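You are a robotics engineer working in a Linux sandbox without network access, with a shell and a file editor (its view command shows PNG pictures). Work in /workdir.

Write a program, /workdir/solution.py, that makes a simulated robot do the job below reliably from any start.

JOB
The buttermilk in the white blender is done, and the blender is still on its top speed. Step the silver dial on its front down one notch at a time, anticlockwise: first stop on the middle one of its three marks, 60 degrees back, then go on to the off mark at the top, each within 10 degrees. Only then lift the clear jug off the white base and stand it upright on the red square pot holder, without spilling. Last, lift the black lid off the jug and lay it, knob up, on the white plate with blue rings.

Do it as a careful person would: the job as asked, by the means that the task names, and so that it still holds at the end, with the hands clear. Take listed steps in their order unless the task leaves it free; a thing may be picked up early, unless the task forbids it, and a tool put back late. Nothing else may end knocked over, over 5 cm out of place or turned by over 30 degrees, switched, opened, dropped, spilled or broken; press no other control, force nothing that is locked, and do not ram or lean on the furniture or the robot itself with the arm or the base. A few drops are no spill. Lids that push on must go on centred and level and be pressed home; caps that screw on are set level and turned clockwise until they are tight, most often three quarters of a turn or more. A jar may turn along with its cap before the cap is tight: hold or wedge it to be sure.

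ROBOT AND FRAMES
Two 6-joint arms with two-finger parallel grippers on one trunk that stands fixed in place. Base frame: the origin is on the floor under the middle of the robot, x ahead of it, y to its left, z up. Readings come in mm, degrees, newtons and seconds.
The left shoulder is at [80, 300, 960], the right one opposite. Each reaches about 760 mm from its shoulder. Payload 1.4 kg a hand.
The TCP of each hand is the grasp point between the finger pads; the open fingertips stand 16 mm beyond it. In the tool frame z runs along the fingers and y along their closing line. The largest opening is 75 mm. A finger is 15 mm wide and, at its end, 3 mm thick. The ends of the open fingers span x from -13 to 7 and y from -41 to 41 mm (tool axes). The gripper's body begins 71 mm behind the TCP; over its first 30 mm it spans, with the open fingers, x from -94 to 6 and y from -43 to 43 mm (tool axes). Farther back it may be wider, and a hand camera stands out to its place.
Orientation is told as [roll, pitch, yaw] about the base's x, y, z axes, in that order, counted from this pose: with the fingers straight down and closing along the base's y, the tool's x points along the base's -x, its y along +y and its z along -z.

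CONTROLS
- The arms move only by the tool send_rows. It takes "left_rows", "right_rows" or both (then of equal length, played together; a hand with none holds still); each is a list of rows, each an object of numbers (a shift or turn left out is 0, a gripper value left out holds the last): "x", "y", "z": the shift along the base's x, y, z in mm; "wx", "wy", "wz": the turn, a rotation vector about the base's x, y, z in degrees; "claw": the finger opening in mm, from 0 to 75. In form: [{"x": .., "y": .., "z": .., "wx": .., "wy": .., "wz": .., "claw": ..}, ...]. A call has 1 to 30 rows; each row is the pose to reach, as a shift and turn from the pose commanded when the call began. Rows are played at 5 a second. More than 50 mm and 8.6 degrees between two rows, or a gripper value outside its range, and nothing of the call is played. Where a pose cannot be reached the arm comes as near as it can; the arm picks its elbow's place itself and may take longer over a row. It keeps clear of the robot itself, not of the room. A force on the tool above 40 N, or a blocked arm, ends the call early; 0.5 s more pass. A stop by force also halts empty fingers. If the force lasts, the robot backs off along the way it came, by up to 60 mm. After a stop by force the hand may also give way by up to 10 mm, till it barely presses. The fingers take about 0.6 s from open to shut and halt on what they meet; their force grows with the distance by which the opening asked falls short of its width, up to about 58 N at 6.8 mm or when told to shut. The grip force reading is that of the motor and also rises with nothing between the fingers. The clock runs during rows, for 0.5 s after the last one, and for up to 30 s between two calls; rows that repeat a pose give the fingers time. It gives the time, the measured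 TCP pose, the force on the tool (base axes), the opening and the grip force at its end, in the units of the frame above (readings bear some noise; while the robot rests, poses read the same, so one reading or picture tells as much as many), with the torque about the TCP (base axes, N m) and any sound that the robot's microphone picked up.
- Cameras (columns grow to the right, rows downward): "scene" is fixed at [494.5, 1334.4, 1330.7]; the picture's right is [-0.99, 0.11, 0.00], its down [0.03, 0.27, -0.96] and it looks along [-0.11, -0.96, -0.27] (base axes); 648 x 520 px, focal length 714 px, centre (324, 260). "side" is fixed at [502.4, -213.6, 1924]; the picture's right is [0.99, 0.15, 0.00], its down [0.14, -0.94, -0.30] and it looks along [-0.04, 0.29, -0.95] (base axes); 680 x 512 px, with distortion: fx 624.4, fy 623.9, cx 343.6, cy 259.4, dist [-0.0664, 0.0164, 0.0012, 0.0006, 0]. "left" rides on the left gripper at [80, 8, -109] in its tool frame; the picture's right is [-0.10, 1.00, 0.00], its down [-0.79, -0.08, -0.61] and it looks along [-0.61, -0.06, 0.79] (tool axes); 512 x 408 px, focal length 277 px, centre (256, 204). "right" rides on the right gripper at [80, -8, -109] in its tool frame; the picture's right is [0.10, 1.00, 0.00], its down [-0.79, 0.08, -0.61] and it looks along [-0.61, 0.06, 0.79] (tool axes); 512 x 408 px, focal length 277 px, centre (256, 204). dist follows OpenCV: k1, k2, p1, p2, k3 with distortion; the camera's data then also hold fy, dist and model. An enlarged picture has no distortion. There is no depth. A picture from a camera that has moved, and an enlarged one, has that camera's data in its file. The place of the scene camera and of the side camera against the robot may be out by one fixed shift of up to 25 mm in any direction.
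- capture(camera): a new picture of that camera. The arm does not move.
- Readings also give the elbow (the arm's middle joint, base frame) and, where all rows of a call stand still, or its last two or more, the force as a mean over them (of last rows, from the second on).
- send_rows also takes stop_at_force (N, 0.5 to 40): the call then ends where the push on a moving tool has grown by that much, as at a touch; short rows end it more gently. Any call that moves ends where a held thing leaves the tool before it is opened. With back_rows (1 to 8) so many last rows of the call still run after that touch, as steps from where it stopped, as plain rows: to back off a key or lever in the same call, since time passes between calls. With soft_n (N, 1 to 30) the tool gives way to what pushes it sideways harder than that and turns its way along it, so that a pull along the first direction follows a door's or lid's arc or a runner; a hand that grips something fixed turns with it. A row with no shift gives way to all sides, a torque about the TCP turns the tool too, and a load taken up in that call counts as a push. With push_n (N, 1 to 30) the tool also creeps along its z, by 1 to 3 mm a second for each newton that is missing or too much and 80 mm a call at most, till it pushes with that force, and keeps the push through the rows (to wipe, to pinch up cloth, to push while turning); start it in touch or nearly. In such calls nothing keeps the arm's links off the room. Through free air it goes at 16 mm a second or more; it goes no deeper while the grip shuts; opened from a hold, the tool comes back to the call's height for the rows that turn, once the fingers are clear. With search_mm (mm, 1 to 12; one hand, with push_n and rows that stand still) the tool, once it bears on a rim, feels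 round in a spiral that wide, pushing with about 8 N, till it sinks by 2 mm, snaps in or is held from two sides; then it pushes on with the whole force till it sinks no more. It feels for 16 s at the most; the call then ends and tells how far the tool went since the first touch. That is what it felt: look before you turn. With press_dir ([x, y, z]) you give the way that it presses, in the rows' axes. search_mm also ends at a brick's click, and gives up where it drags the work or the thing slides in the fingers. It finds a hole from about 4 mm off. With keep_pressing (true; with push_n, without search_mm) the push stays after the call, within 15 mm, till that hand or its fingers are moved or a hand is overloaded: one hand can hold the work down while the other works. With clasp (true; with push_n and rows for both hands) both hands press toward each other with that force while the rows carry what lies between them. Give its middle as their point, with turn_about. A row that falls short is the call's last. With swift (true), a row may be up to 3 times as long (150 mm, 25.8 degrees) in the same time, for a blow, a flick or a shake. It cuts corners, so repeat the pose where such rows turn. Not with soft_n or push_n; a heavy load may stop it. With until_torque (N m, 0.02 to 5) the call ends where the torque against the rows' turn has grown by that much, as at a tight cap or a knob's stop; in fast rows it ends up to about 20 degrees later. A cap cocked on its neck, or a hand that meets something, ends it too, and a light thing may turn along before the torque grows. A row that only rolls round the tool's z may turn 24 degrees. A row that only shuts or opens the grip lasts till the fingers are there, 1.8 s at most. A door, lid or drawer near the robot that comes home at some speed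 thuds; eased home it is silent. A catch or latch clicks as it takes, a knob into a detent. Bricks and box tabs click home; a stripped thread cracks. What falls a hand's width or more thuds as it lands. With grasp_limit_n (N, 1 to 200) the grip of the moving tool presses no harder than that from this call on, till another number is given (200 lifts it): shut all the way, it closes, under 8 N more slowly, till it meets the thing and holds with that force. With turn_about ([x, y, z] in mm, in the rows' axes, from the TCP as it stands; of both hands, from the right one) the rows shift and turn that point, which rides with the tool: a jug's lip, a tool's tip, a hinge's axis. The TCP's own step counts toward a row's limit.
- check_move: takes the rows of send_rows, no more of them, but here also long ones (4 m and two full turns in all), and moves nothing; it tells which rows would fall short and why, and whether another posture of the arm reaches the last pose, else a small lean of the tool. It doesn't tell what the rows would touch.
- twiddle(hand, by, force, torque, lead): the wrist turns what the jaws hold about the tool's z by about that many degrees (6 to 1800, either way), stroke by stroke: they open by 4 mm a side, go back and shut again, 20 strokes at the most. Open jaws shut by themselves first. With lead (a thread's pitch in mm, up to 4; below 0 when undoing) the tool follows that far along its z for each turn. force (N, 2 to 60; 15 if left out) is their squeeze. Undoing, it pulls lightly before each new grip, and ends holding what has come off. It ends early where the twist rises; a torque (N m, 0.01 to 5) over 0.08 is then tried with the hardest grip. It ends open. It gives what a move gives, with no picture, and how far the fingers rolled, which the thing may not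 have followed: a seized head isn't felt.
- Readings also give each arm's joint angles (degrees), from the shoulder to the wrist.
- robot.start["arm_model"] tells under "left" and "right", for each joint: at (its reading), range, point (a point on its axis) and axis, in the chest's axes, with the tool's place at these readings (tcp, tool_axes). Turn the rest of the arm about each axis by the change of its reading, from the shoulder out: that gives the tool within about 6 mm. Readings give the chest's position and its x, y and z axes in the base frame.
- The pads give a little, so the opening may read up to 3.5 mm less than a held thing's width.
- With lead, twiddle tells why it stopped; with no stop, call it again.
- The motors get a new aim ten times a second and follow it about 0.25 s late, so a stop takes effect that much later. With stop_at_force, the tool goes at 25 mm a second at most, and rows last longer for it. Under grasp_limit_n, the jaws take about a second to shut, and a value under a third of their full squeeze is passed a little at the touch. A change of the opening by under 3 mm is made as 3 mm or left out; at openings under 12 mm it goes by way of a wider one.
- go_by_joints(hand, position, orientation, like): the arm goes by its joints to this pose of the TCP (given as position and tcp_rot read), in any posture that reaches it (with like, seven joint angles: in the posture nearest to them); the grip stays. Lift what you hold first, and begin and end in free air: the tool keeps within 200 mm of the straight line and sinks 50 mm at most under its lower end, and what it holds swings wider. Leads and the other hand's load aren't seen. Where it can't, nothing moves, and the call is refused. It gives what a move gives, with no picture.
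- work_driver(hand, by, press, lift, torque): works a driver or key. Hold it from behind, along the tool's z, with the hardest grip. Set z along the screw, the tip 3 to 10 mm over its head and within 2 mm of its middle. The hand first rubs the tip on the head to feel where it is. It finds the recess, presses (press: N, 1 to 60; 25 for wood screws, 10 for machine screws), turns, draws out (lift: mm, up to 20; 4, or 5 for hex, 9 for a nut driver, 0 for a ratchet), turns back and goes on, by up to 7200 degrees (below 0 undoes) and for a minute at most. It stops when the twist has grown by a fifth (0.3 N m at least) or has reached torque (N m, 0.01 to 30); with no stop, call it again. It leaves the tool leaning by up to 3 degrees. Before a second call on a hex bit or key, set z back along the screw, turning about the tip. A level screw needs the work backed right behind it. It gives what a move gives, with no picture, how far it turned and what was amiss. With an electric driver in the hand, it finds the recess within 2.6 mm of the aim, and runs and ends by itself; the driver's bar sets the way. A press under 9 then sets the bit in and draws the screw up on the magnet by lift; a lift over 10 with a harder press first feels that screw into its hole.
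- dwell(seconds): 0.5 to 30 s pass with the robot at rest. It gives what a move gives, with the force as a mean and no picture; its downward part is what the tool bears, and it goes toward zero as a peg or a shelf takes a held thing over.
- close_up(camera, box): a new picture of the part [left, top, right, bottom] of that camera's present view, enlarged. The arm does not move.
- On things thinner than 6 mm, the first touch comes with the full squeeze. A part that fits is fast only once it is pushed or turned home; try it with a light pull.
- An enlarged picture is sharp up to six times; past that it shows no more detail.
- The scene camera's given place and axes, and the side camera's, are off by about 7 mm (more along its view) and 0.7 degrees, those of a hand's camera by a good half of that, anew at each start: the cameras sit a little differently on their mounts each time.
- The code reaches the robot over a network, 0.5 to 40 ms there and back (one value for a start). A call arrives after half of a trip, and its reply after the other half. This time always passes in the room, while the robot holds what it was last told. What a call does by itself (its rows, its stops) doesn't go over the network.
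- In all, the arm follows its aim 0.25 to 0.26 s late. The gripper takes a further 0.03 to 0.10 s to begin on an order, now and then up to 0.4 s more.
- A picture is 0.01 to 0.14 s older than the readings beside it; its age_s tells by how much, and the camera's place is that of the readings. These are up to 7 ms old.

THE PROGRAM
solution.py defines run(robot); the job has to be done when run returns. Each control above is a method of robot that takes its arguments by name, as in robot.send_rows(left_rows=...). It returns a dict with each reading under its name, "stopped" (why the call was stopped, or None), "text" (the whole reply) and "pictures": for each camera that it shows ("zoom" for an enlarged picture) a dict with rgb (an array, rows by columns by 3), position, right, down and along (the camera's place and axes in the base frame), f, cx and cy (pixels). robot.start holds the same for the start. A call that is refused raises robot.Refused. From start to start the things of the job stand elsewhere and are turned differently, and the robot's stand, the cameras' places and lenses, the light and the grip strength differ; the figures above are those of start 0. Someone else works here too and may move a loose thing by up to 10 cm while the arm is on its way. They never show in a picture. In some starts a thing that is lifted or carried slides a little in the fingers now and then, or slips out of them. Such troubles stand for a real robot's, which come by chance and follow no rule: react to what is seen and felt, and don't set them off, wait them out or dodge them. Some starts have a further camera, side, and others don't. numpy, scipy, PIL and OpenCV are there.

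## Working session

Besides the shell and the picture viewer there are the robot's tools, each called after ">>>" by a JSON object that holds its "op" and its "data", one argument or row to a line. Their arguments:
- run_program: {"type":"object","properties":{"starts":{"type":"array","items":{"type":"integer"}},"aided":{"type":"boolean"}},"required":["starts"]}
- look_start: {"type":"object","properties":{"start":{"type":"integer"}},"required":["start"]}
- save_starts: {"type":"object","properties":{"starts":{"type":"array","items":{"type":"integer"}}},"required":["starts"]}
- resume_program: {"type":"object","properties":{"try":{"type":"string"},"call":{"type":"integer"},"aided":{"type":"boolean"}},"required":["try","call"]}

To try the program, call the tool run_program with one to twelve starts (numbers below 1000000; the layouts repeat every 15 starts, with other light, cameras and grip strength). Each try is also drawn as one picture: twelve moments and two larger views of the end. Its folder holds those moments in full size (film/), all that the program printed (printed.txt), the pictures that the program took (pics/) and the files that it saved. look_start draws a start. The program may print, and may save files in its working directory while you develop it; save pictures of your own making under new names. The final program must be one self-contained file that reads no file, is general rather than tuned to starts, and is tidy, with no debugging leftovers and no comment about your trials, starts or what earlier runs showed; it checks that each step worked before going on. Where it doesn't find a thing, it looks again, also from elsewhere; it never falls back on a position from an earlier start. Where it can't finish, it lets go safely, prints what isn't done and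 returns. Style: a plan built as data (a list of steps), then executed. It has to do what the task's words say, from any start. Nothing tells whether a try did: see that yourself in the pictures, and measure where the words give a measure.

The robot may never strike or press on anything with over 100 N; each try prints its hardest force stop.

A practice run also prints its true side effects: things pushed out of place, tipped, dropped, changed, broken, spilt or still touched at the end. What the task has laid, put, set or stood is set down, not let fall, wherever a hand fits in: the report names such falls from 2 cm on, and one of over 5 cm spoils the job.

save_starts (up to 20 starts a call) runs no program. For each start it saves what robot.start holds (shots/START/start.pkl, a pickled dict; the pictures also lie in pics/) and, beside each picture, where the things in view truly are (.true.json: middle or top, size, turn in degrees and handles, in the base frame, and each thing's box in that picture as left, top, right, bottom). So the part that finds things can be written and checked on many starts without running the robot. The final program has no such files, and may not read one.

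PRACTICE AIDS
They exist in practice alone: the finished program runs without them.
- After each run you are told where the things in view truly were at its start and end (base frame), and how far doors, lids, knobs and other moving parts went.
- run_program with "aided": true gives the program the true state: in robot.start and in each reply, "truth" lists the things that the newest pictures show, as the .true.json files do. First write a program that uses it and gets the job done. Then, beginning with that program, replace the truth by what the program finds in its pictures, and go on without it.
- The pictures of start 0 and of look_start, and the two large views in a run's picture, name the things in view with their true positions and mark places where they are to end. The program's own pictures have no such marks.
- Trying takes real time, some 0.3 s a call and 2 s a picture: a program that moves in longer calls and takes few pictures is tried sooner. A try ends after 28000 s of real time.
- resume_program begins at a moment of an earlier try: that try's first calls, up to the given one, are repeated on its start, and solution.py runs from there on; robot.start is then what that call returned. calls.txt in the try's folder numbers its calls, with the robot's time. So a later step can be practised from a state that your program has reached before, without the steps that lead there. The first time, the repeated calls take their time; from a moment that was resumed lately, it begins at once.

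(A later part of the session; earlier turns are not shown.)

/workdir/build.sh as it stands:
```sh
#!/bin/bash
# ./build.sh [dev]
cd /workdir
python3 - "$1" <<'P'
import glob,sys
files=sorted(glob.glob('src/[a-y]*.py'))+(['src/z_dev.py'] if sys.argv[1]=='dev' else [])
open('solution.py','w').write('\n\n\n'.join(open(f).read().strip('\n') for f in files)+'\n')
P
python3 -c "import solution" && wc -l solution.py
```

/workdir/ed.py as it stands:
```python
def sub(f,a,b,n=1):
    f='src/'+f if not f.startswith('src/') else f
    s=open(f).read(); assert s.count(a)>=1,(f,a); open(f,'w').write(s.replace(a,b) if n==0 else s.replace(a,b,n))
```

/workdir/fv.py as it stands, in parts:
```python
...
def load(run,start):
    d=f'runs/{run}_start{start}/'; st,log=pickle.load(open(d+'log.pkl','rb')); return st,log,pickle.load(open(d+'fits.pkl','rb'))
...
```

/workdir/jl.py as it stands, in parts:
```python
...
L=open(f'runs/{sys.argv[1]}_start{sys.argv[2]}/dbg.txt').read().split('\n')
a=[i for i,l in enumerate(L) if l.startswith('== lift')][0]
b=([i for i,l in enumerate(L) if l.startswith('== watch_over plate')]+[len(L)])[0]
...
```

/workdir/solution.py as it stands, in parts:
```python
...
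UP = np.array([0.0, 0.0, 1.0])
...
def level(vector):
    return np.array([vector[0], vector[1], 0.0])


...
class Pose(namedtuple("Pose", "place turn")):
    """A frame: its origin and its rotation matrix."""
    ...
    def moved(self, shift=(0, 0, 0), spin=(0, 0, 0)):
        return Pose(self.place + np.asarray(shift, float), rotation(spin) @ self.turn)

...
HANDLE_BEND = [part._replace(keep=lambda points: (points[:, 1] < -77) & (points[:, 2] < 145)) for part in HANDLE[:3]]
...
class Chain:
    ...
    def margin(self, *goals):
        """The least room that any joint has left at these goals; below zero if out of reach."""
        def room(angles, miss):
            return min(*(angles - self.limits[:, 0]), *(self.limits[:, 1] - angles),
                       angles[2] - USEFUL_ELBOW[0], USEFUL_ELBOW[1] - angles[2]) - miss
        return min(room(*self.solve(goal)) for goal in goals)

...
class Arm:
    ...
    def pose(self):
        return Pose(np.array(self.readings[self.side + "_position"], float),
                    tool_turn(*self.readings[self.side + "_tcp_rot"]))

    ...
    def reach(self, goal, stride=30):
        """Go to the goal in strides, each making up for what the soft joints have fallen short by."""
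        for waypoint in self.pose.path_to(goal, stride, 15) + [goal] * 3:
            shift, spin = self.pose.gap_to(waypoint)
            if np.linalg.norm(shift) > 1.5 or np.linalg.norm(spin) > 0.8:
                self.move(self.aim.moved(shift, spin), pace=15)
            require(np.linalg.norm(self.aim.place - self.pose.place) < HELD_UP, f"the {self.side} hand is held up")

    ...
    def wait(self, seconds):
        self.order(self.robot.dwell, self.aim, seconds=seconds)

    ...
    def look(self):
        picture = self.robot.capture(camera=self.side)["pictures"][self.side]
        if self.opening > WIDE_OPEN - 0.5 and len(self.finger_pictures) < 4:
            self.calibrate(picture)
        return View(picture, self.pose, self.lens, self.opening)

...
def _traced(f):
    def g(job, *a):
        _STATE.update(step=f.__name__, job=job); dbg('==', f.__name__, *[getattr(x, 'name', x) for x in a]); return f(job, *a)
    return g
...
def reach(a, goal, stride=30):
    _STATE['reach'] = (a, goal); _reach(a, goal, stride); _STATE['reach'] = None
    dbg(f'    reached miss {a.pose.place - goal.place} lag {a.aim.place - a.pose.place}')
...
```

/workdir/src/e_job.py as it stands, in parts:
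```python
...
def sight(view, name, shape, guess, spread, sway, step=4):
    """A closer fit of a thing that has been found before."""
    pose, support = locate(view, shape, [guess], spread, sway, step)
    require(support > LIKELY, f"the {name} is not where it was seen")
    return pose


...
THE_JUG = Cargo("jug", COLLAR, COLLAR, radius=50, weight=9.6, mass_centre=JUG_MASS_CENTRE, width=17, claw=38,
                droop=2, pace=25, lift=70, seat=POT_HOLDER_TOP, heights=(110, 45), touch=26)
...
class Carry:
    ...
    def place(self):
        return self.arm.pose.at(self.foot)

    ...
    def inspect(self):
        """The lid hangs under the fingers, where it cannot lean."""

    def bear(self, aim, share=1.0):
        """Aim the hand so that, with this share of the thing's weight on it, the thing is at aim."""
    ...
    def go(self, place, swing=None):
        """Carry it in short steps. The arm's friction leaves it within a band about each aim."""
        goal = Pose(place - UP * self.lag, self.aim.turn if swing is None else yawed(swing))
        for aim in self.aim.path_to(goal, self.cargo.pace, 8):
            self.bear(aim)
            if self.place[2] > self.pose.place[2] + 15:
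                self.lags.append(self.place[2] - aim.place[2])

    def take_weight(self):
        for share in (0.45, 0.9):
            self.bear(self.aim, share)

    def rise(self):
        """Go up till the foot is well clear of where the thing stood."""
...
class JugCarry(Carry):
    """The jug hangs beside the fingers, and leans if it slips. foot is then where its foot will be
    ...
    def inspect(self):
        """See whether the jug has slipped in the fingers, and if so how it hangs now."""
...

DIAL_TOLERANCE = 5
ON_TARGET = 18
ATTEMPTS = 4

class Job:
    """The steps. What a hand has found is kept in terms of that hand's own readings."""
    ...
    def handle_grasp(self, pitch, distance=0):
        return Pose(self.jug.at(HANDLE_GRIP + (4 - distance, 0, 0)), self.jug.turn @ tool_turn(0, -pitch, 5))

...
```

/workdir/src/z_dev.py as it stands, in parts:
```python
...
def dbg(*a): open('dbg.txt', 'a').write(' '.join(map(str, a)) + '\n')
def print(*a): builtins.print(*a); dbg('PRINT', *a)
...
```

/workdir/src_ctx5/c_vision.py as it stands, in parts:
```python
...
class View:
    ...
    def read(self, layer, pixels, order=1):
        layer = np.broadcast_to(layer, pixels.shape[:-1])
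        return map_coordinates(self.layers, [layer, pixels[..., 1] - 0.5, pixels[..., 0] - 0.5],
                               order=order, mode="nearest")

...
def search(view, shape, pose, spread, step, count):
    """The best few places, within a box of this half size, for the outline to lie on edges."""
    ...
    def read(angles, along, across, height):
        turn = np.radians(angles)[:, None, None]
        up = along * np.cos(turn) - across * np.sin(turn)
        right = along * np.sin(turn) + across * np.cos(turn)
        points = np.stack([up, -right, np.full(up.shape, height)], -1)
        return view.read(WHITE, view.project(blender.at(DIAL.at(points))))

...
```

View /workdir/runs/027_start23/film.png

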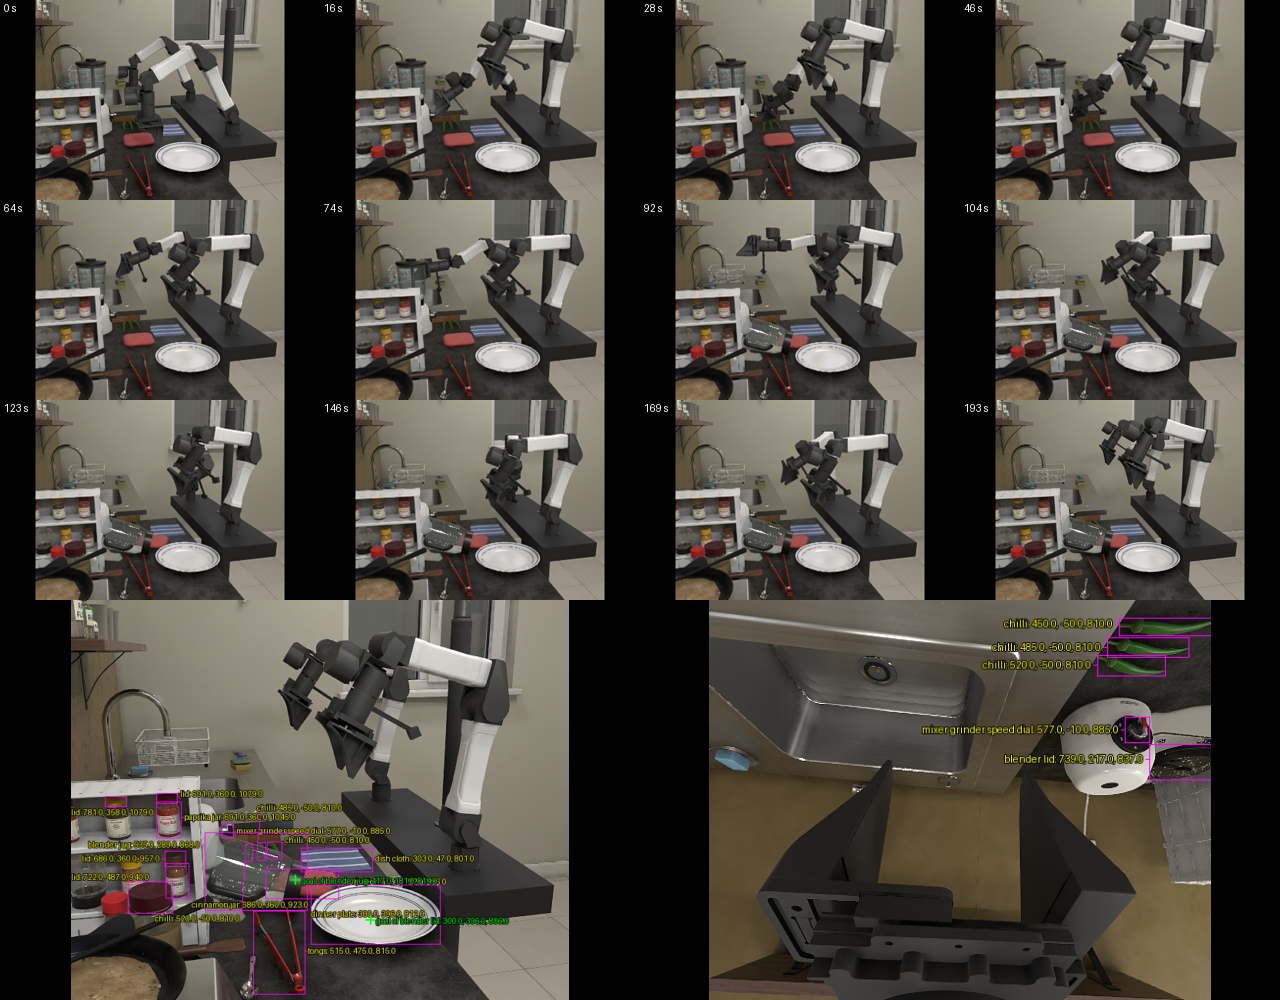

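```bash
cd /workdir && for s in 41 43; do python3 jl.py 027 $s | head -8; done; echo; grep -E "^\[" runs/019_start23/dbg.txt | grep "joints right" | sed -E 's/ q=\[[^]]*\]| r=\[[^]]*\]| F=\[[^]]*\]|go_by_joints right//g' | sed -n 2,24p | cut -c1-120; python3 - <<'P'
import glob,re
# all low finger-force readings while carrying
for d in sorted(glob.glob('runs/0[12]*_start*')):
    try: L=open(d+'/dbg.txt').read().split('\n')
    except: continue
    ev=[];n=0
    for l in L:
        m=re.search(r'^\[(\d+)\] t=(\S+) \S+ (\w+).* w=(\S+) g=(\S+).*foot',l)
        if m:
            n+=1
            if float(m[5])<40 and not (float(m[4])>35 and float(m[5])<0.5): ev.append((m[1],m[2],m[3],m[4],m[5]))
    if ev: print(d,n,ev[:6])
P
```

```text
== lift
[73] p=[670.6 -169.3 1079.2] w=16.9 g=56.7 foot=[668.4 -61.7 962.7] lag [0 1. 4]
[74] p=[671.4 -171.2 1081.0] w=17.0 g=56.0 foot=[670. -61.1 966.9] lag [2 1 8]
[75] p=[671.4 -171.5 1084.0] w=17.0 g=56.1 foot=[667. -61.9 969.4] lag [ -0 0 -12]
[76] p=[673.8 -171.8 1102.9] w=17.0 g=56.7 foot=[668.8 -62.3 988.3] lag [ 1 0 -16]
[77] p=[674.6 -171.5 1125.0] w=17.0 g=56.1 foot=[ 669.6 -62. 1010.3] lag [ 2. 0 -17]
[78] pic right TRUE lean [0. 2.] |2| foot [669. -61. 990.] yaw 0
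 fit HELD_JUG 0.73 at [ 671.1 -172.4 1123.2]
== lift
[69] p=[668.5 -165.4 1085.3] w=16.6 g=49.9 foot=[671.3 -60. 967.5] lag [1. 0 3]
[70] p=[669.6 -168.5 1087.9] w=16.6 g=50.4 foot=[673. -60.9 972.1] lag [ 2 -0 8]
[71] p=[668.9 -168.3 1089.6] w=16.6 g=49.8 foot=[669.7 -60.4 974. ] lag [ -0 0 -12]
[72] p=[672.0 -168.3 1114.0] w=16.6 g=50.1 foot=[673.8 -60.2 998.7] lag [ 3 0 -11]
[73] p=[672.8 -168.1 1137.5] w=16.6 g=50.4 foot=[ 674.6 -59.9 1022.3] lag [ 4 0 -11]
[74] pic right TRUE lean [1. 1.] |2| foot [672. -61. 998.] yaw -0
 fit HELD_JUG 0.74 at [ 668.6 -168. 1135.3]

[50] t=73.2  p=[690.3, -119.9, 1048.8] w=17.2 g=55.7 foot=[682.5 -11.5 935.8]
[51] t=73.9  p=[691.1, -120.5, 1050.6] w=17.2 g=54.7 foot=[683.5 -10.9 938.7]
[53] t=75.1  p=[690.6, -121.0, 1053.5] w=17.2 g=54.7 foot=[679.8 -11.7 941.6]
[54] t=75.9  p=[694.6, -113.6, 1102.9] w=35.2 g=3.4 foot=[689.7   4.1 999.4]
[57] t=78.5  p=[690.3, -121.9, 1101.9] w=16.8 g=55.2 foot=[678.9 -11.6 991. ]
[58] t=79.7  p=[677.0, -107.4, 1099.4] w=16.8 g=54.7 foot=[662.1   1.9 988. ]
[60] t=81.0  p=[660.5, -92.4, 1102.9] w=16.8 g=55.2 foot=[642.8  16.5 991.5]
[61] t=81.7  p=[644.6, -77.0, 1101.6] w=16.7 g=54.8 foot=[622.8  30.8 989.9]
[63] t=82.9  p=[628.9, -62.1, 1103.4] w=16.6 g=54.7 foot=[603.9  44.9 991.6]
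[64] t=83.7  p=[612.4, -45.5, 1101.6] w=16.6 g=55.0 foot=[583.4  60.3 989.5]
[66] t=84.8  p=[596.4, -29.9, 1102.5] w=16.6 g=55.5 foot=[563.9  74.7 990.3]
[67] t=85.6  p=[580.7, -14.5, 1103.5] w=16.6 g=55.1 foot=[545.5  89.4 991.4]
[69] t=86.7  p=[564.2, 1.8, 1102.5] w=16.6 g=54.7 foot=[525.4 104.3 990.4]
[70] t=87.5  p=[547.5, 18.1, 1104.7] w=16.6 g=55.2 foot=[505.7 119.3 992.5]
[72] t=88.7  p=[532.0, 34.9, 1104.8] w=16.6 g=55.0 foot=[486.9 134.8 992.7]
[73] t=89.4  p=[515.4, 50.3, 1104.3] w=16.6 g=54.7 foot=[467.5 148.7 991.9]
[76] t=90.9  p=[513.5, 49.6, 1087.5] w=16.6 g=54.8 foot=[465.4 147.8 975.1]
[77] t=91.7  p=[512.2, 48.3, 1075.3] w=16.6 g=54.9 foot=[464.9 147.4 963.4]
[79] t=92.8  p=[511.3, 46.5, 1064.5] w=16.6 g=54.7 foot=[465.3 146.9 953.2]
[80] t=93.6  p=[510.8, 47.1, 1041.5] w=16.6 g=54.8 foot=[464.2 146.8 929.8]
[84] t=96.6  p=[517.8, 53.5, 1019.0] w=16.6 g=55.2 foot=[471.4 153.5 907.4]
[85] t=97.4  p=[524.1, 60.2, 994.1] w=16.6 g=55.1 foot=[477.7 160.  882.4]
[89] t=100.4  p=[522.7, 61.8, 994.4] w=16.6 g=54.6 foot=[476.2 161.5 882.7]
runs/015_start10 46 [('202', '228.9', 'right', '29.4', '3.9')]
runs/016_start1 61 [('139', '135.1', 'left', '50.2', '26.6'), ('140', '135.9', 'left', '50.2', '26.0'), ('141', '136.7', 'left', '50.2', '26.2'), ('142', '137.8', 'left', '50.2', '26.1'), ('143', '138.6', 'left', '50.2', '26.5'), ('144', '139.4', 'left', '50.2', '25.8')]
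runs/016_start10 141 [('144', '139.9', 'left', '51.0', '30.6'), ('145', '140.6', 'left', '51.0', '30.2'), ('146', '141.5', 'left', '51.0', '30.8'), ('147', '142.6', 'left', '50.9', '30.6'), ('148', '143.5', 'left', '50.9', '29.8'), ('149', '144.3', 'left', '50.9', '30.2')]
runs/019_start20 57 [('137', '143.2', 'left', '49.9', '30.0'), ('138', '144.0', 'left', '49.9', '30.3'), ('139', '144.9', 'left', '49.9', '30.2'), ('140', '146.1', 'left', '49.9', '30.5'), ('141', '147.1', 'left', '49.9', '30.0'), ('142', '148.0', 'left', '49.9', '29.7')]
runs/019_start21 54 [('139', '143.3', 'left', '50.2', '27.5'), ('140', '144.1', 'left', '50.2', '28.3'), ('141', '145.0', 'left', '50.2', '27.9'), ('142', '146.5', 'left', '50.2', '27.8'), ('143', '148.1', 'left', '50.2', '27.4'), ('144', '149.4', 'left', '50.2', '28.2')]
runs/019_start22 38 [('135', '147.7', 'left', '49.8', '25.9'), ('136', '148.4', 'left', '49.8', '25.8'), ('137', '149.4', 'left', '49.8', '25.7'), ('138', '151.1', 'left', '49.3', '30.7'), ('139', '153.4', 'left', '0.0', '22.0')]
runs/019_start23 59 [('54', '75.9', 'right', '35.2', '3.4'), ('135', '140.2', 'left', '50.8', '26.8'), ('136', '140.9', 'left', '50.8', '26.8'), ('137', '141.8', 'left', '50.8', '27.1'), ('138', '142.9', 'left', '50.8', '27.3'), ('139', '143.8', 'left', '50.8', '26.6')]
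runs/019_start32 57 [('131', '137.8', 'left', '50.2', '26.3'), ('132', '138.6', 'left', '50.2', '25.5'), ('133', '139.5', 'left', '50.2', '25.6'), ('134', '140.6', 'left', '50.2', '26.4'), ('135', '141.5', 'left', '50.2', '26.2'), ('136', '142.4', 'left', '50.2', '26.4')]
runs/019_start34 52 [('134', '137.6', 'left', '49.6', '26.0'), ('135', '138.3', 'left', '49.6', '26.0'), ('136', '139.2', 'left', '49.6', '26.4'), ('137', '140.5', 'left', '49.6', '26.0'), ('138', '141.6', 'left', '49.6', '26.2'), ('139', '142.7', 'left', '49.6', '26.7')]
runs/025_start41 103 [('76', '90.2', 'right', '37.1', '4.4')]
runs/025_start43 121 [('83', '92.2', 'right', '40.3', '1.9')]
runs/027_start23 10 [('76', '82.4', 'right', '38.5', '2.9'), ('82', '88.7', 'right', '19.4', '4.7')]
```

```bash
cd /workdir && for s in 41 43; do python3 jl.py 027 $s | grep -o "foot=\[.*\] lag" | awk '{print $(NF-1)}' | tr -d ']' | head -22 | tr '\n' ' '; echo; done; grep -n "TRUE blender jug" runs/019_start23/dbg.txt | sed -n 8,22p | cut -c1-110; grep -n -B1 -A3 "t=78\.[0-9] send_rows right\|^\[71\]" runs/027_start23/dbg.txt | cut -c1-150 | head
```

```text
962.7 966.9 969.4 988.3 1010.3 1024.8 1018.8 1025.2 1026.8 1027.9 1029.9 1031.5 1034.9 1035.3 1039.8 1042.1  1000.4 988.5 963.4  924.8 
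967.5 972.1  998.7 1022.3 1030.9 1024.8 1029.1 1029.5 1030.3  1037.3  1036.4 1041.4 1043.1 1017.9 1002.9 989.5 969.4 945.7 930.9 
94:      TRUE blender jug [670.0, -35.0, 1053.0] tilt 0 yaw -90.0 z [950.0, 1155.0]  [[670.0, -118.0, 1077.0]]
104:      TRUE blender jug [670.0, -35.0, 1053.0] tilt 0 yaw -90.0 z [950.0, 1155.0]  [[670.0, -118.0, 1077.0]
112:      TRUE blender jug [670.0, -35.0, 1053.0] tilt 0 yaw -90.0 z [950.0, 1155.0]  [[670.0, -118.0, 1077.0]
121:      TRUE blender jug [670.0, -35.0, 1053.0] tilt 0 yaw -90.0 z [950.0, 1155.0]  [[670.0, -118.0, 1077.0]
130:      TRUE blender jug [670.0, -35.0, 1053.0] tilt 0 yaw -90.0 z [950.0, 1155.0]  [[670.0, -118.0, 1077.0]
143:      TRUE blender jug [671.0, -35.0, 1053.0] tilt 0 yaw -89.0 z [950.0, 1155.0]  [[671.0, -118.0, 1077.0]
154:      TRUE blender jug [671.0, -36.0, 1053.0] tilt 0 yaw -89.0 z [950.0, 1155.0]  [[672.0, -119.0, 1077.0]
166:      TRUE blender jug [673.0, -36.0, 1084.0] tilt 7 yaw -91.0 z [971.0, 1198.0]  [[674.0, -120.0, 1106.0]
177:      TRUE blender jug [655.0, -23.0, 1087.0] tilt 9 yaw -90.0 z [974.0, 1200.0]  [[660.0, -107.0, 1110.0]
188:      TRUE blender jug [620.0, 7.0, 1087.0] tilt 8 yaw -89.0 z [976.0, 1198.0]  [[625.0, -76.0, 1111.0]]
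199:      TRUE blender jug [582.0, 38.0, 1087.0] tilt 8 yaw -85.0 z [976.0, 1198.0]  [[593.0, -44.0, 1111.0]]
210:      TRUE blender jug [545.0, 68.0, 1089.0] tilt 8 yaw -81.0 z [978.0, 1200.0]  [[561.0, -14.0, 1113.0]]
221:      TRUE blender jug [507.0, 98.0, 1090.0] tilt 8 yaw -77.0 z [979.0, 1201.0]  [[528.0, 18.0, 1115.0]]
232:      TRUE blender jug [469.0, 129.0, 1090.0] tilt 8 yaw -74.0 z [978.0, 1201.0]  [[495.0, 51.0, 1114.0]]
240:      TRUE blender jug [469.0, 129.0, 1089.0] tilt 8 yaw -74.0 z [978.0, 1201.0]  [[495.0, 51.0, 1114.0]]
176-    reached miss [0.5 0.1 0.8] lag [ 2.3 -1.3 -5.8]
177:[71] t=78.5 send_rows right p=[687.7, -119.6, 1050.4] r=[-2.5, -80.5, 8.0] F=[-5.5, -1.7, 0.7] w=16.7 g=55.0 q=[ 19.4  36.7  75.7 -12.7 103.8   1.
178-== lift
179-[72] t=79.3 go_by_joints right p=[688.1, -119.7, 1052.7] r=[3.0, -81.1, 2.6] F=[0.3, 0.4, -1.4] w=16.7 g=55.1 q=[ 19.3  36.5  76.  -13.3 103.5   2
180-      aim [674.2 -13.7 932.5] lag [1.4 1.8 3.9]
```

```bash
cd /workdir && python3 - <<'P'
from ed import sub
sub('e_job.py','HANDLE_GRIP + (4 - distance, 0, 0)','HANDLE_GRIP + (HANDLE_DEPTH - distance, 0, 0)')
sub('e_job.py','DIAL_TOLERANCE = 5\n','DIAL_TOLERANCE = 5\nHANDLE_DEPTH = 4\n')
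P
cat > x1.py <<'P'


# ---- experiment: slack injection
HANDLE_DEPTH = DEPTH_
def slacken(job, width, rows):
    c = job.carry; a = c.arm; aim = a.aim
    r = a.robot.send_rows(right_rows=[{'claw': float(width)}] * rows + [{'claw': 0.0}] * 4); a.readings.update(r)
    a.robot.capture(camera='right')
    c.bear(c.aim); a.wait(1); c.inspect()
def hover(job, height):
    c = job.carry; c.take_weight(); c.rise()
    for dz in (0, 15, 0, 15, 0, 15, height):
        c.go(level(c.aim.place) + UP * (c.pose.place[2] + 70 + dz)); c.inspect()
def lift(job): pass
def take_jug(self):
    arm = self.right
    pitch = max((85, 90), key=lambda pitch: min(5, arm.chain.margin(self.handle_grasp(pitch).moved(70 * UP))))
    arm.reach(self.handle_grasp(pitch, 66 + HANDLE_DEPTH))
    self.jug = sight(arm.look(), "handle", HANDLE_BEND, self.jug, (4, 18, 18), (1, 0.5, 0), 3)
    arm.reach(self.handle_grasp(pitch, 31 + HANDLE_DEPTH), 12)
    self.jug = sight(arm.look(), "handle", HANDLE_BEND, self.jug, (3, 8, 8), (0, 0, 0), 2)
    arm.reach(self.handle_grasp(pitch), 8)
    arm.look()
    self.carry = JugCarry(arm, THE_JUG, self.jug)
    arm.look()
PLAN = [('x', [(_traced(s[0]), *s[1:]) for s in [(Job.rest, 'left', 'right'), (Job.find_blender,), (Job.find_jug,), (take_jug,), (lift,), (hover, 50),
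               (slacken, 38, 2), (slacken, 38, 2), (slacken, 45, 3)]])]
ATTEMPTS = 1
RECOVERY = []
P
cat > xb.sh <<'P'
#!/bin/bash
# ./xb.sh file 'sed expr'
./build.sh dev >/dev/null; sed "$2" $1 >> solution.py; python3 -c "import solution"
P
chmod +x xb.sh; ./xb.sh x1.py 's/DEPTH_/25/'
```

```text
(no output)
```

>>> {"op": "run_program", "data": {
  "starts": [23,43],
  "aided": true
}}

```text
start 23: the program ran to its end; ended at 45 s after 57 calls; force stops 0; side effects: mixer jug tipped; spilled 149 ml or g; mixer jug was dropped, not set down; something was spilt; blender jug was let fall 18 cm into its place; picture: runs/028_start23/film.png
truly, at the start (base frame, mm): mixer grinder speed dial middle [577.0, -10.0, 885.0], turned to 120.0 degrees (shut 0.0, open 120.0); blender jug middle [670.0, -35.0, 1053.0], turned -90.0 degrees; pot holder middle [480.0, 150.0, 806.0], turned -90.0 degrees; blender lid middle [670.0, -10.0, 1162.0], turned -90.0 degrees; dinner plate middle [300.0, 396.0, 812.0], turned 1.0 degrees; tongs middle [515.0, 475.0, 815.0], turned -87.0 degrees; chilli middle [450.0, -50.0, 810.0], turned -80.0 degrees; chilli middle [485.0, -50.0, 810.0], turned -88.0 degrees; dish cloth middle [303.0, 47.0, 801.0], its own corners [[224.0, 132.0, 801.0], [219.0, -27.0, 801.0], [378.0, -34.0, 801.0], [383.0, 125.0, 801.0]], 100% lying open; top right drawers drawer middle [441.0, 100.0, 688.0], slid to 0.0 (shut 0.0, open 475.0); chilli middle [520.0, -50.0, 810.0], turned -96.0 degrees; cinnamon jar middle [685.0, 355.0, 923.0], turned 180.0 degrees; lid middle [685.0, 355.0, 957.0], turned 180.0 degrees; oil spoon middle [565.0, 550.0, 807.0], turned 82.0 degrees; paprika jar middle [690.0, 355.0, 1045.0], turned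 180.0 degrees; kitchen scale tare button middle [694.0, 140.0, 819.0], slid to -0.0 (shut 0.0, open 2.0)
truly, at the end (base frame, mm): mixer grinder speed dial middle [577.0, -10.0, 885.0], turned to 120.0 degrees (shut 0.0, open 120.0); blender jug middle [900.0, -14.0, 851.0], turned -46.0 degrees; pot holder middle [480.0, 150.0, 806.0], turned -90.0 degrees; blender lid middle [944.0, 214.0, 854.0], turned 21.0 degrees; dinner plate middle [300.0, 396.0, 812.0], turned 1.0 degrees; cumin jar middle [885.0, -130.0, 1399.0], turned -90.0 degrees; lid middle [885.0, -130.0, 1431.0], turned -90.0 degrees; rava jar middle [885.0, -10.0, 1414.0], turned -90.0 degrees; steel tumbler middle [885.0, -250.0, 1408.0], turned -90.0 degrees; lid middle [885.0, -10.0, 1461.0], turned -90.0 degrees; steel tumbler middle [885.0, -360.0, 1408.0], turned -90.0 degrees; ragi flour jar middle [885.0, 120.0, 1421.0], turned -90.0 degrees; lid middle [690.0, 355.0, 1079.0], turned 180.0 degrees; paprika jar middle [690.0, 355.0, 1045.0], turned 180.0 degrees; lid middle [885.0, 120.0, 1476.0], turned -90.0 degrees; lid middle [685.0, 355.0, 957.0], turned 180.0 degrees
truly, parts that move: mixer grinder speed dial turns from 0 (shut) to 120 (open) degrees: 120 at the start, 120 to 120 on the way, 120 at the end; top right drawers drawer slides from 0 (shut) to 475 (open) mm: 0 at the start, 0 to 0 on the way, 0 at the end; kitchen scale tare button slides from 0 (shut) to 2 (open) mm: -0 at the start, -0 to -0 on the way, -0 at the end
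Trouble: the jug slipped out of the fingers.
Not done: x.

start 43: the program ran to its end; ended at 50 s after 59 calls; force stops 0; side effects: mixer jug tipped; spilled 144 ml or g; mixer jug was dropped, not set down; something was spilt; blender jug was let fall 14 cm into its place; picture: runs/028_start43/film.png
truly, at the start (base frame, mm): mixer grinder speed dial middle [577.0, -60.0, 885.0], turned to 120.0 degrees (shut 0.0, open 120.0); blender jug middle [670.0, -85.0, 1053.0], turned -90.0 degrees; pot holder middle [480.0, 100.0, 806.0], turned -90.0 degrees; blender lid middle [670.0, -60.0, 1162.0], turned -90.0 degrees; dinner plate middle [318.0, 343.0, 812.0], turned 96.0 degrees; tongs middle [515.0, 425.0, 815.0], turned -87.0 degrees; chilli middle [450.0, -100.0, 810.0], turned -80.0 degrees; chilli middle [485.0, -100.0, 810.0], turned -88.0 degrees; chilli middle [520.0, -100.0, 810.0], turned -96.0 degrees; cinnamon jar middle [685.0, 305.0, 923.0], turned 180.0 degrees; oil spoon middle [565.0, 500.0, 807.0], turned 82.0 degrees; top right drawers drawer middle [441.0, 50.0, 688.0], slid to 0.0 (shut 0.0, open 475.0); dish cloth middle [303.0, -3.0, 801.0], its own corners [[224.0, 82.0, 801.0], [219.0, -77.0, 801.0], [378.0, -84.0, 801.0], [383.0, 75.0, 801.0]], 100% lying open; paprika jar middle [690.0, 305.0, 1045.0], turned 180.0 degrees; oil jar middle [722.0, 437.0, 874.0], turned -72.0 degrees; lid middle [722.0, 437.0, 940.0], turned -72.0 degrees
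truly, at the end (base frame, mm): mixer grinder speed dial middle [577.0, -60.0, 885.0], turned to 120.0 degrees (shut 0.0, open 120.0); blender jug middle [785.0, -286.0, 911.0], turned -73.0 degrees; pot holder middle [480.0, 100.0, 806.0], turned -90.0 degrees; blender lid middle [906.0, -26.0, 819.0], turned 30.0 degrees; dinner plate middle [318.0, 343.0, 812.0], turned 96.0 degrees; cumin jar middle [885.0, -180.0, 1399.0], turned -90.0 degrees; lid middle [885.0, -180.0, 1431.0], turned -90.0 degrees; rava jar middle [885.0, -60.0, 1414.0], turned -90.0 degrees; steel tumbler middle [885.0, -300.0, 1408.0], turned -90.0 degrees; lid middle [885.0, -60.0, 1461.0], turned -90.0 degrees; steel tumbler middle [885.0, -410.0, 1408.0], turned -90.0 degrees; ragi flour jar middle [885.0, 70.0, 1421.0], turned -90.0 degrees; paprika jar middle [690.0, 305.0, 1045.0], turned 180.0 degrees; tongs middle [515.0, 425.0, 815.0], turned -87.0 degrees; lid middle [885.0, 70.0, 1476.0], turned -90.0 degrees; cinnamon jar middle [685.0, 305.0, 923.0], turned 180.0 degrees
truly, parts that move: mixer grinder speed dial turns from 0 (shut) to 120 (open) degrees: 120 at the start, 120 to 120 on the way, 120 at the end; top right drawers drawer slides from 0 (shut) to 475 (open) mm: 0 at the start, 0 to 0 on the way, 0 at the end; kitchen scale tare button slides from 0 (shut) to 2 (open) mm: -0 at the start, -0 to -0 on the way, -0 at the end
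Trouble: the jug slipped out of the fingers.
Not done: x.
```

```bash
cd /workdir && sed -i "s/a=\[i for i,l in enumerate(L) if l.startswith('== lift')\]\[0\]/a=[i for i,l in enumerate(L) if l.startswith('== take_jug')][0] if len(sys.argv)>3 else [i for i,l in enumerate(L) if l.startswith('== lift')][0]/" jl.py; python3 jl.py 028 23 26 99 | grep -v "fit HELD_JUG 0.[6-9]"; python3 jl.py 028 43 26 99 | grep -v "fit HELD_JUG 0.[6-9]"; python3 - <<'P'
import pickle,cv2,numpy as np
ims=[]
for s in (23,43):
    st,log=pickle.load(open(f'runs/028_start{s}/log.pkl','rb'))
    P=[l[3]['pictures']['right']['rgb'][::-1,::-1] for l in log if l[0]=='capture' and l[2]['camera']=='right']
    ims.append(np.hstack([P[i] for i in (4,6,-1)]))
cv2.imwrite('v/a.png',np.vstack(ims)[...,::-1])
P
```

```text
 reached miss [-0 -0 -2. ] lag [ 3. -0 3]
[30] pic right TRUE lean [-1. 0.] |1| foot [669. -12. 949.] yaw -0
[31] rows right p=[708.2 -118.7 1045.8] w=14.6 g=54.7
[32] pic right TRUE lean [-1. 0.] |1| foot [670. -13. 949.] yaw 1
== lift
== hover 50
[33] p=[708.4 -118.2 1048.0] w=14.6 g=55.4 foot=[673.9 -12.3 935.5] lag [0 1 3]
[34] p=[709.6 -119.2 1048.5] w=14.6 g=55.1 foot=[675.9 -11.3 937.6] lag [2 2 5]
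[35] p=[708.3 -120.1 1050.2] w=14.6 g=55.2 foot=[671.3 -12.5 940.2] lag [ -2. 1 -15]
[36] p=[709.6 -119.9 1074.3] w=14.6 g=55.1 foot=[672.8 -12.2 964.3] lag [ -0 1 -14]
[37] p=[709.6 -120.9 1100.6] w=14.6 g=55.6 foot=[673. -13.1 990.6] lag [ -0 0 -11]
[38] pic right TRUE lean [-0. 2.] |2| foot [668. -15. 999.] yaw 2
 fit HELD_JUG 0.56 at [ 686.2 -124.1 1107.6]
[39] p=[708.8 -120.8 1119.7] w=14.6 g=55.0 foot=[ 673.2 -12.8 1009.6] lag [-0 1 -6. ]
[40] pic right TRUE lean [0. 1.] |1| foot [ 668. -14. 1020.] yaw 1
 fit HELD_JUG 0.57 at [ 684.9 -123.8 1126.3]
[41] p=[706.8 -121.7 1137.8] w=14.6 g=54.8 foot=[ 672. -13.4 1027.7] lag [-1 0 -0]
[42] pic right TRUE lean [0. 1.] |1| foot [ 667. -15. 1037.] yaw 1
 fit HELD_JUG 0.57 at [ 683.5 -125. 1144.7]
[43] p=[707.4 -121.6 1117.7] w=14.6 g=55.2 foot=[ 670.8 -13.8 1007.7] lag [-2 0 -2]
[44] pic right TRUE lean [-0. 2.] |2| foot [ 666. -16. 1015.] yaw 2
 fit HELD_JUG 0.58 at [ 683.9 -124.7 1124.5]
[45] p=[706.4 -121.8 1133.6] w=14.6 g=55.1 foot=[ 670.4 -13.8 1023.6] lag [-2 0 -0]
[46] pic right TRUE lean [-0. 2.] |2| foot [ 664. -16. 1032.] yaw 2
 fit HELD_JUG 0.55 at [ 682.9 -125. 1140.8]
[47] p=[707.9 -120.9 1113.6] w=14.6 g=55.4 foot=[ 671.1 -13.2 1003.6] lag [-2 0 -4]
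[48] pic right TRUE lean [-0. 2.] |2| foot [ 665. -15. 1012.] yaw 1
 fit HELD_JUG 0.57 at [ 684.7 -124.4 1120.7]
[49] p=[706.8 -121.8 1131.2] w=14.6 g=55.1 foot=[ 670.8 -13.8 1021.2] lag [-2 0 -2]
[50] pic right TRUE lean [-0. 1.] |1| foot [ 666. -16. 1031.] yaw 1
 fit HELD_JUG 0.56 at [ 683.5 -125.1 1138.6]
[51] p=[705.7 -122.0 1156.3] w=14.6 g=54.7 foot=[ 671.3 -13.4 1046.4] lag [-2. 0 5]
[52] p=[708.0 -121.4 1155.8] w=14.6 g=55.1 foot=[ 669.4 -14.1 1046. ] lag [ -3 -0 -11]
[53] pic right TRUE lean [ 1. -0.] |1| foot [ 668. -14. 1081.] yaw 1
 fit HELD_JUG 0.58 at [ 683.4 -124.2 1162.2]
== slacken 38 2
[54] rows right p=[692.6 -116.7 1286.0] w=0.0 g=38.9 foot=[ 685.9 10.8 1192.4] heard: thud STOPPED stopped in row 5 (right hand): the held thing left the tool; the comman
[55] pic right TRUE lean [-82. 80.] |115| foot [ 777. -136. 922.] yaw 78
[56] p=[687.7 -121.0 1300.8] w=0.0 g=39.0 foot=[ 684.6 7.9 1208.9]
PRINT Trouble: the jug slipped out of the fingers.
PRINT Not done: x.

 reached miss [-0 0 -0] lag [ 3 -1 -2]
[27] pic right TRUE lean [-1. 1.] |1| foot [670. -63. 949.] yaw 3
[28] rows right p=[689.6 -165.1 1081.2] w=15.4 g=49.7
[29] pic right TRUE lean [-1. 0.] |1| foot [671. -64. 949.] yaw 3
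== lift
== hover 50
[30] p=[689.4 -165.2 1084.6] w=15.4 g=49.9 foot=[669.7 -60.4 967. ] lag [0 0 3]
[31] p=[690.3 -167.8 1086.2] w=15.4 g=49.8 foot=[672.4 -59.9 971.1] lag [3 0 7]
[32] p=[689.8 -168.3 1090.9] w=15.4 g=49.8 foot=[667.9 -60.7 976.2] lag [ -1 0 -10]
[33] p=[691.9 -168.1 1115.7] w=15.4 g=50.7 foot=[ 671.8 -60.1 1001.1] lag [ 2 0 -8]
[34] p=[691.5 -168.0 1142.4] w=15.4 g=50.0 foot=[ 671.6 -59.8 1028. ] lag [ 2 1 -5]
[35] pic right TRUE lean [1. 1.] |2| foot [ 671. -63. 1005.] yaw 4
[36] p=[690.7 -168.5 1148.7] w=15.4 g=49.8 foot=[ 670.6 -60.3 1034.3] lag [ 1 0 -5]
[37] pic right TRUE lean [1. 1.] |2| foot [ 670. -63. 1011.] yaw 4
[38] p=[689.1 -169.1 1174.3] w=15.4 g=49.6 foot=[ 671.2 -60.4 1060. ] lag [2. 0 5]
[39] pic right TRUE lean [0. 0.] |1| foot [ 671. -64. 1039.] yaw 3
[40] p=[690.6 -168.5 1150.4] w=15.4 g=50.0 foot=[ 670.3 -60.3 1036. ] lag [ 1. 0 -0]
[41] pic right TRUE lean [0. 1.] |1| foot [ 670. -64. 1013.] yaw 4
[42] p=[689.4 -168.4 1163.6] w=15.4 g=50.7 foot=[ 669.9 -60.1 1049.2] lag [ 0 0 -2]
[43] pic right TRUE lean [0. 1.] |1| foot [ 670. -64. 1027.] yaw 3
 fit HELD_JUG 0.59 at [ 668.2 -170.4 1160.8]
[44] p=[690.5 -168.1 1149.7] w=15.4 g=50.6 foot=[ 670.4 -60. 1035.2] lag [ 1 0 -0]
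[45] pic right TRUE lean [0. 1.] |1| foot [ 670. -64. 1013.] yaw 4
 fit HELD_JUG 0.59 at [ 669.3 -170.3 1146.8]
[46] p=[689.3 -168.4 1162.2] w=15.4 g=50.0 foot=[ 669.4 -60.2 1047.8] lag [ 0 0 -3]
[47] pic right TRUE lean [1. 1.] |1| foot [ 669. -64. 1025.] yaw 3
 fit HELD_JUG 0.59 at [ 668.2 -170.4 1159.2]
[48] p=[686.9 -169.3 1195.3] w=15.4 g=50.0 foot=[ 670.5 -60.2 1081.2] lag [ 1 0 12]
[49] p=[688.0 -169.2 1206.0] w=15.4 g=50.1 foot=[ 670.1 -60.4 1091.7] lag [0 0 5]
[50] pic right TRUE lean [ 1. -0.] |1| foot [ 672. -63. 1070.] yaw 3
 fit HELD_JUG 0.59 at [ 665. -171.7 1201.9]
== slacken 38 2
[51] rows right p=[680.5 -183.1 1141.6] w=17.6 g=50.2 foot=[ 642.4 -77.4 1029.4] STOPPED stopped in row 6 (right hand): the arm was blocked; the commanded pose is now the
[52] pic right TRUE lean [-5. 69.] |70| foot [ 567. -172. 918.] yaw -71
[53] p=[692.9 -167.6 1181.6] w=17.4 g=49.7 foot=[ 668.4 -52.3 1075.3] lag [ -0 8 -10]
[55] pic right TRUE lean [-4. 57.] |57| foot [ 626. -145. 943.] yaw -69
 fit HELD_JUG 0.13 at [ 669.4 -171.1 1178.6]
 REHANG lean [-4 52 0. ] |53| place [ 636 -144 964] tcp in jug [ -2 -123 133] pivot [-174 -13 -83]
== slacken 38 2
[56] rows right p=[665.6 -172.4 1328.9] w=0.0 g=34.2 foot=[ 694.1 -125.6 1110.8] heard: thud
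[57] pic right TRUE lean [-97. 54.] |111| foot [ 691. -415. 915.] yaw 99
[58] p=[666.7 -167.2 1323.5] w=0.0 g=33.6 foot=[ 701.1 -132.8 1104. ]
PRINT Trouble: the jug slipped out of the fingers.
PRINT Not done: x.
```

View /workdir/v/a.png

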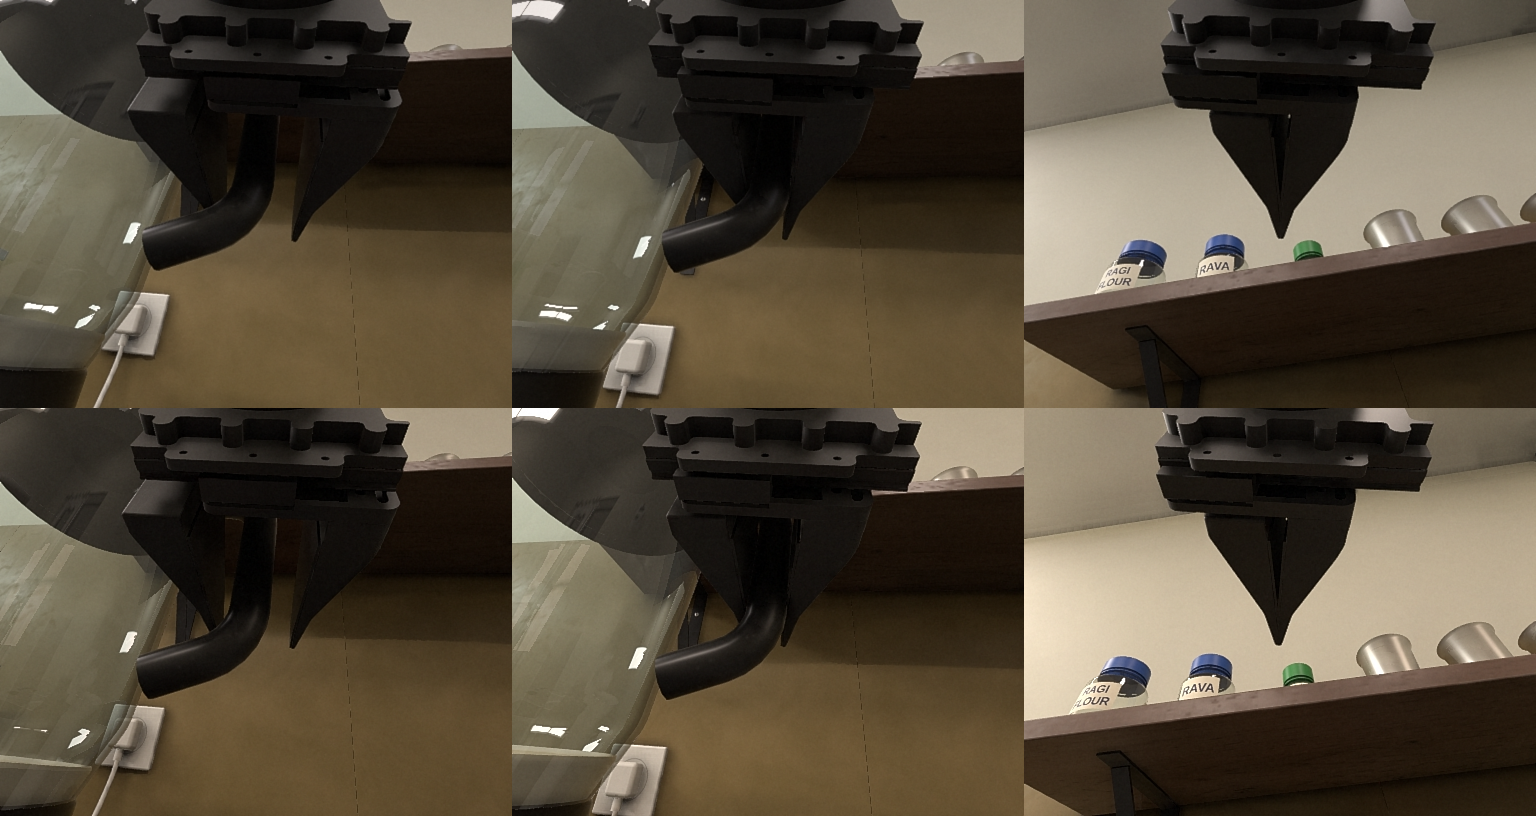

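```bash
cd /workdir && python3 - <<'P'
s=open('x1.py').read()
a=s.index('def slacken'); b=s.index('def lift')
s=s[:a]+'''def hover(job, height):
    c = job.carry; c.take_weight(); c.rise()
    base = level(c.aim.place) + UP * (c.pose.place[2] + 45)
    for dz in (40, 60, 80, 100, 120):
        c.go(base); c.bear(Pose(base + dz * UP, c.aim.turn)); c.inspect()
'''+s[b:]
s=s.replace(''',
               (slacken, 38, 2), (slacken, 38, 2), (slacken, 45, 3)]''',']')
open('x2.py','w').write(s)
P
./xb.sh x2.py 's/DEPTH_/0/'; tail -5 solution.py
```

```text
    self.carry = JugCarry(arm, THE_JUG, self.jug)
    arm.look()
PLAN = [('x', [(_traced(s[0]), *s[1:]) for s in [(Job.rest, 'left', 'right'), (Job.find_blender,), (Job.find_jug,), (take_jug,), (lift,), (hover, 50)]])]
ATTEMPTS = 1
RECOVERY = []
```

>>> {"op": "run_program", "data": {
  "starts": [40,47],
  "aided": true
}}

```text
start 40: the program ran to its end; ended at 42 s after 51 calls; force stops 0; side effects: mixer jug is still touched; picture: runs/029_start40/film.png
truly, at the start (base frame, mm): mixer grinder speed dial middle [577.0, -60.0, 885.0], turned to 120.0 degrees (shut 0.0, open 120.0); blender jug middle [670.0, -85.0, 1053.0], turned -90.0 degrees; pot holder middle [521.0, 151.0, 806.0], turned 91.0 degrees; blender lid middle [670.0, -60.0, 1162.0], turned -90.0 degrees; dinner plate middle [319.0, 403.0, 812.0], turned -177.0 degrees; tongs middle [515.0, 425.0, 815.0], turned -87.0 degrees; chilli middle [450.0, -100.0, 810.0], turned -80.0 degrees; chilli middle [485.0, -100.0, 810.0], turned -88.0 degrees; chilli middle [520.0, -100.0, 810.0], turned -96.0 degrees; cinnamon jar middle [685.0, 305.0, 923.0], turned 180.0 degrees; oil spoon middle [565.0, 500.0, 807.0], turned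 82.0 degrees; top right drawers drawer middle [441.0, 50.0, 688.0], slid to 0.0 (shut 0.0, open 475.0); dish cloth middle [303.0, -3.0, 801.0], its own corners [[224.0, 82.0, 801.0], [219.0, -77.0, 801.0], [378.0, -84.0, 801.0], [383.0, 75.0, 801.0]], 100% lying open; paprika jar middle [690.0, 305.0, 1045.0], turned 180.0 degrees; oil jar middle [722.0, 437.0, 874.0], turned -72.0 degrees; wooden spatula middle [687.0, 506.0, 869.0], turned -178.0 degrees
truly, at the end (base frame, mm): mixer grinder speed dial middle [577.0, -60.0, 885.0], turned to 120.0 degrees (shut 0.0, open 120.0); blender jug middle [666.0, -89.0, 1237.0], turned -91.0 degrees; pot holder middle [521.0, 151.0, 806.0], turned 91.0 degrees; blender lid middle [661.0, -69.0, 1347.0], turned -90.0 degrees; dinner plate middle [319.0, 403.0, 812.0], turned -177.0 degrees; cumin jar middle [885.0, -180.0, 1399.0], turned -90.0 degrees; rava jar middle [885.0, -60.0, 1414.0], turned -90.0 degrees; steel tumbler middle [885.0, -300.0, 1408.0], turned -90.0 degrees; lid middle [885.0, -60.0, 1461.0], turned -90.0 degrees; tongs middle [515.0, 425.0, 815.0], turned -87.0 degrees; paprika jar middle [690.0, 305.0, 1045.0], turned 180.0 degrees; steel tumbler middle [885.0, -410.0, 1408.0], turned -90.0 degrees; ragi flour jar middle [885.0, 70.0, 1421.0], turned -90.0 degrees; cinnamon jar middle [685.0, 305.0, 923.0], turned 180.0 degrees; mixer grinder middle [670.0, -60.0, 875.0], turned -90.0 degrees; lid middle [885.0, 70.0, 1476.0], turned -90.0 degrees
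truly, parts that move: mixer grinder speed dial turns from 0 (shut) to 120 (open) degrees: 120 at the start, 120 to 120 on the way, 120 at the end; top right drawers drawer slides from 0 (shut) to 475 (open) mm: 0 at the start, 0 to 0 on the way, 0 at the end; kitchen scale tare button slides from 0 (shut) to 2 (open) mm: -0 at the start, -0 to -0 on the way, -0 at the end
Done.

start 47: the program ran to its end; ended at 45 s after 54 calls; force stops 0; side effects: mixer jug is still touched; mixer lid does not stay where it was left; picture: runs/029_start47/film.png
truly, at the start (base frame, mm): mixer grinder speed dial middle [627.0, -60.0, 885.0], turned to 120.0 degrees (shut 0.0, open 120.0); blender jug middle [720.0, -85.0, 1053.0], turned -90.0 degrees; pot holder middle [620.0, 142.0, 806.0], turned 92.0 degrees; blender lid middle [720.0, -60.0, 1162.0], turned -90.0 degrees; dinner plate middle [384.0, 348.0, 812.0], turned 89.0 degrees; tongs middle [565.0, 425.0, 815.0], turned -87.0 degrees; chilli middle [500.0, -100.0, 810.0], turned -80.0 degrees; chilli middle [535.0, -100.0, 810.0], turned -88.0 degrees; chilli middle [570.0, -100.0, 810.0], turned -96.0 degrees; dish cloth middle [353.0, -3.0, 801.0], its own corners [[274.0, 82.0, 801.0], [269.0, -77.0, 801.0], [428.0, -84.0, 801.0], [433.0, 75.0, 801.0]], 100% lying open; oil spoon middle [615.0, 500.0, 807.0], turned 82.0 degrees; top right drawers drawer middle [491.0, 50.0, 688.0], slid to 0.0 (shut 0.0, open 475.0); cinnamon jar middle [735.0, 305.0, 923.0], turned 180.0 degrees; lid middle [735.0, 305.0, 957.0], turned 180.0 degrees; paprika jar middle [740.0, 305.0, 1045.0], turned 180.0 degrees; lid middle [740.0, 305.0, 1079.0], turned 180.0 degrees
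truly, at the end (base frame, mm): mixer grinder speed dial middle [627.0, -60.0, 885.0], turned to 120.0 degrees (shut 0.0, open 120.0); blender jug middle [702.0, -92.0, 1221.0], turned -89.0 degrees; pot holder middle [620.0, 142.0, 806.0], turned 92.0 degrees; blender lid middle [693.0, -72.0, 1331.0], turned -89.0 degrees; dinner plate middle [384.0, 348.0, 812.0], turned 89.0 degrees; cumin jar middle [935.0, -180.0, 1399.0], turned -90.0 degrees; lid middle [935.0, -180.0, 1431.0], turned -90.0 degrees; rava jar middle [935.0, -60.0, 1414.0], turned -90.0 degrees; steel tumbler middle [935.0, -300.0, 1408.0], turned -90.0 degrees; lid middle [935.0, -60.0, 1461.0], turned -90.0 degrees; steel tumbler middle [935.0, -410.0, 1408.0], turned -90.0 degrees; mixer grinder middle [720.0, -60.0, 875.0], turned -90.0 degrees; ragi flour jar middle [935.0, 70.0, 1421.0], turned -90.0 degrees; tongs middle [565.0, 425.0, 815.0], turned -87.0 degrees; lid middle [740.0, 305.0, 1079.0], turned 180.0 degrees; paprika jar middle [740.0, 305.0, 1045.0], turned 180.0 degrees
truly, parts that move: mixer grinder speed dial turns from 0 (shut) to 120 (open) degrees: 120 at the start, 120 to 120 on the way, 120 at the end; top right drawers drawer slides from 0 (shut) to 475 (open) mm: 0 at the start, 0 to 0 on the way, 0 at the end; kitchen scale tare button slides from 0 (shut) to 2 (open) mm: -0 at the start, -0 to -0 on the way, -0 at the end
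Done.
```

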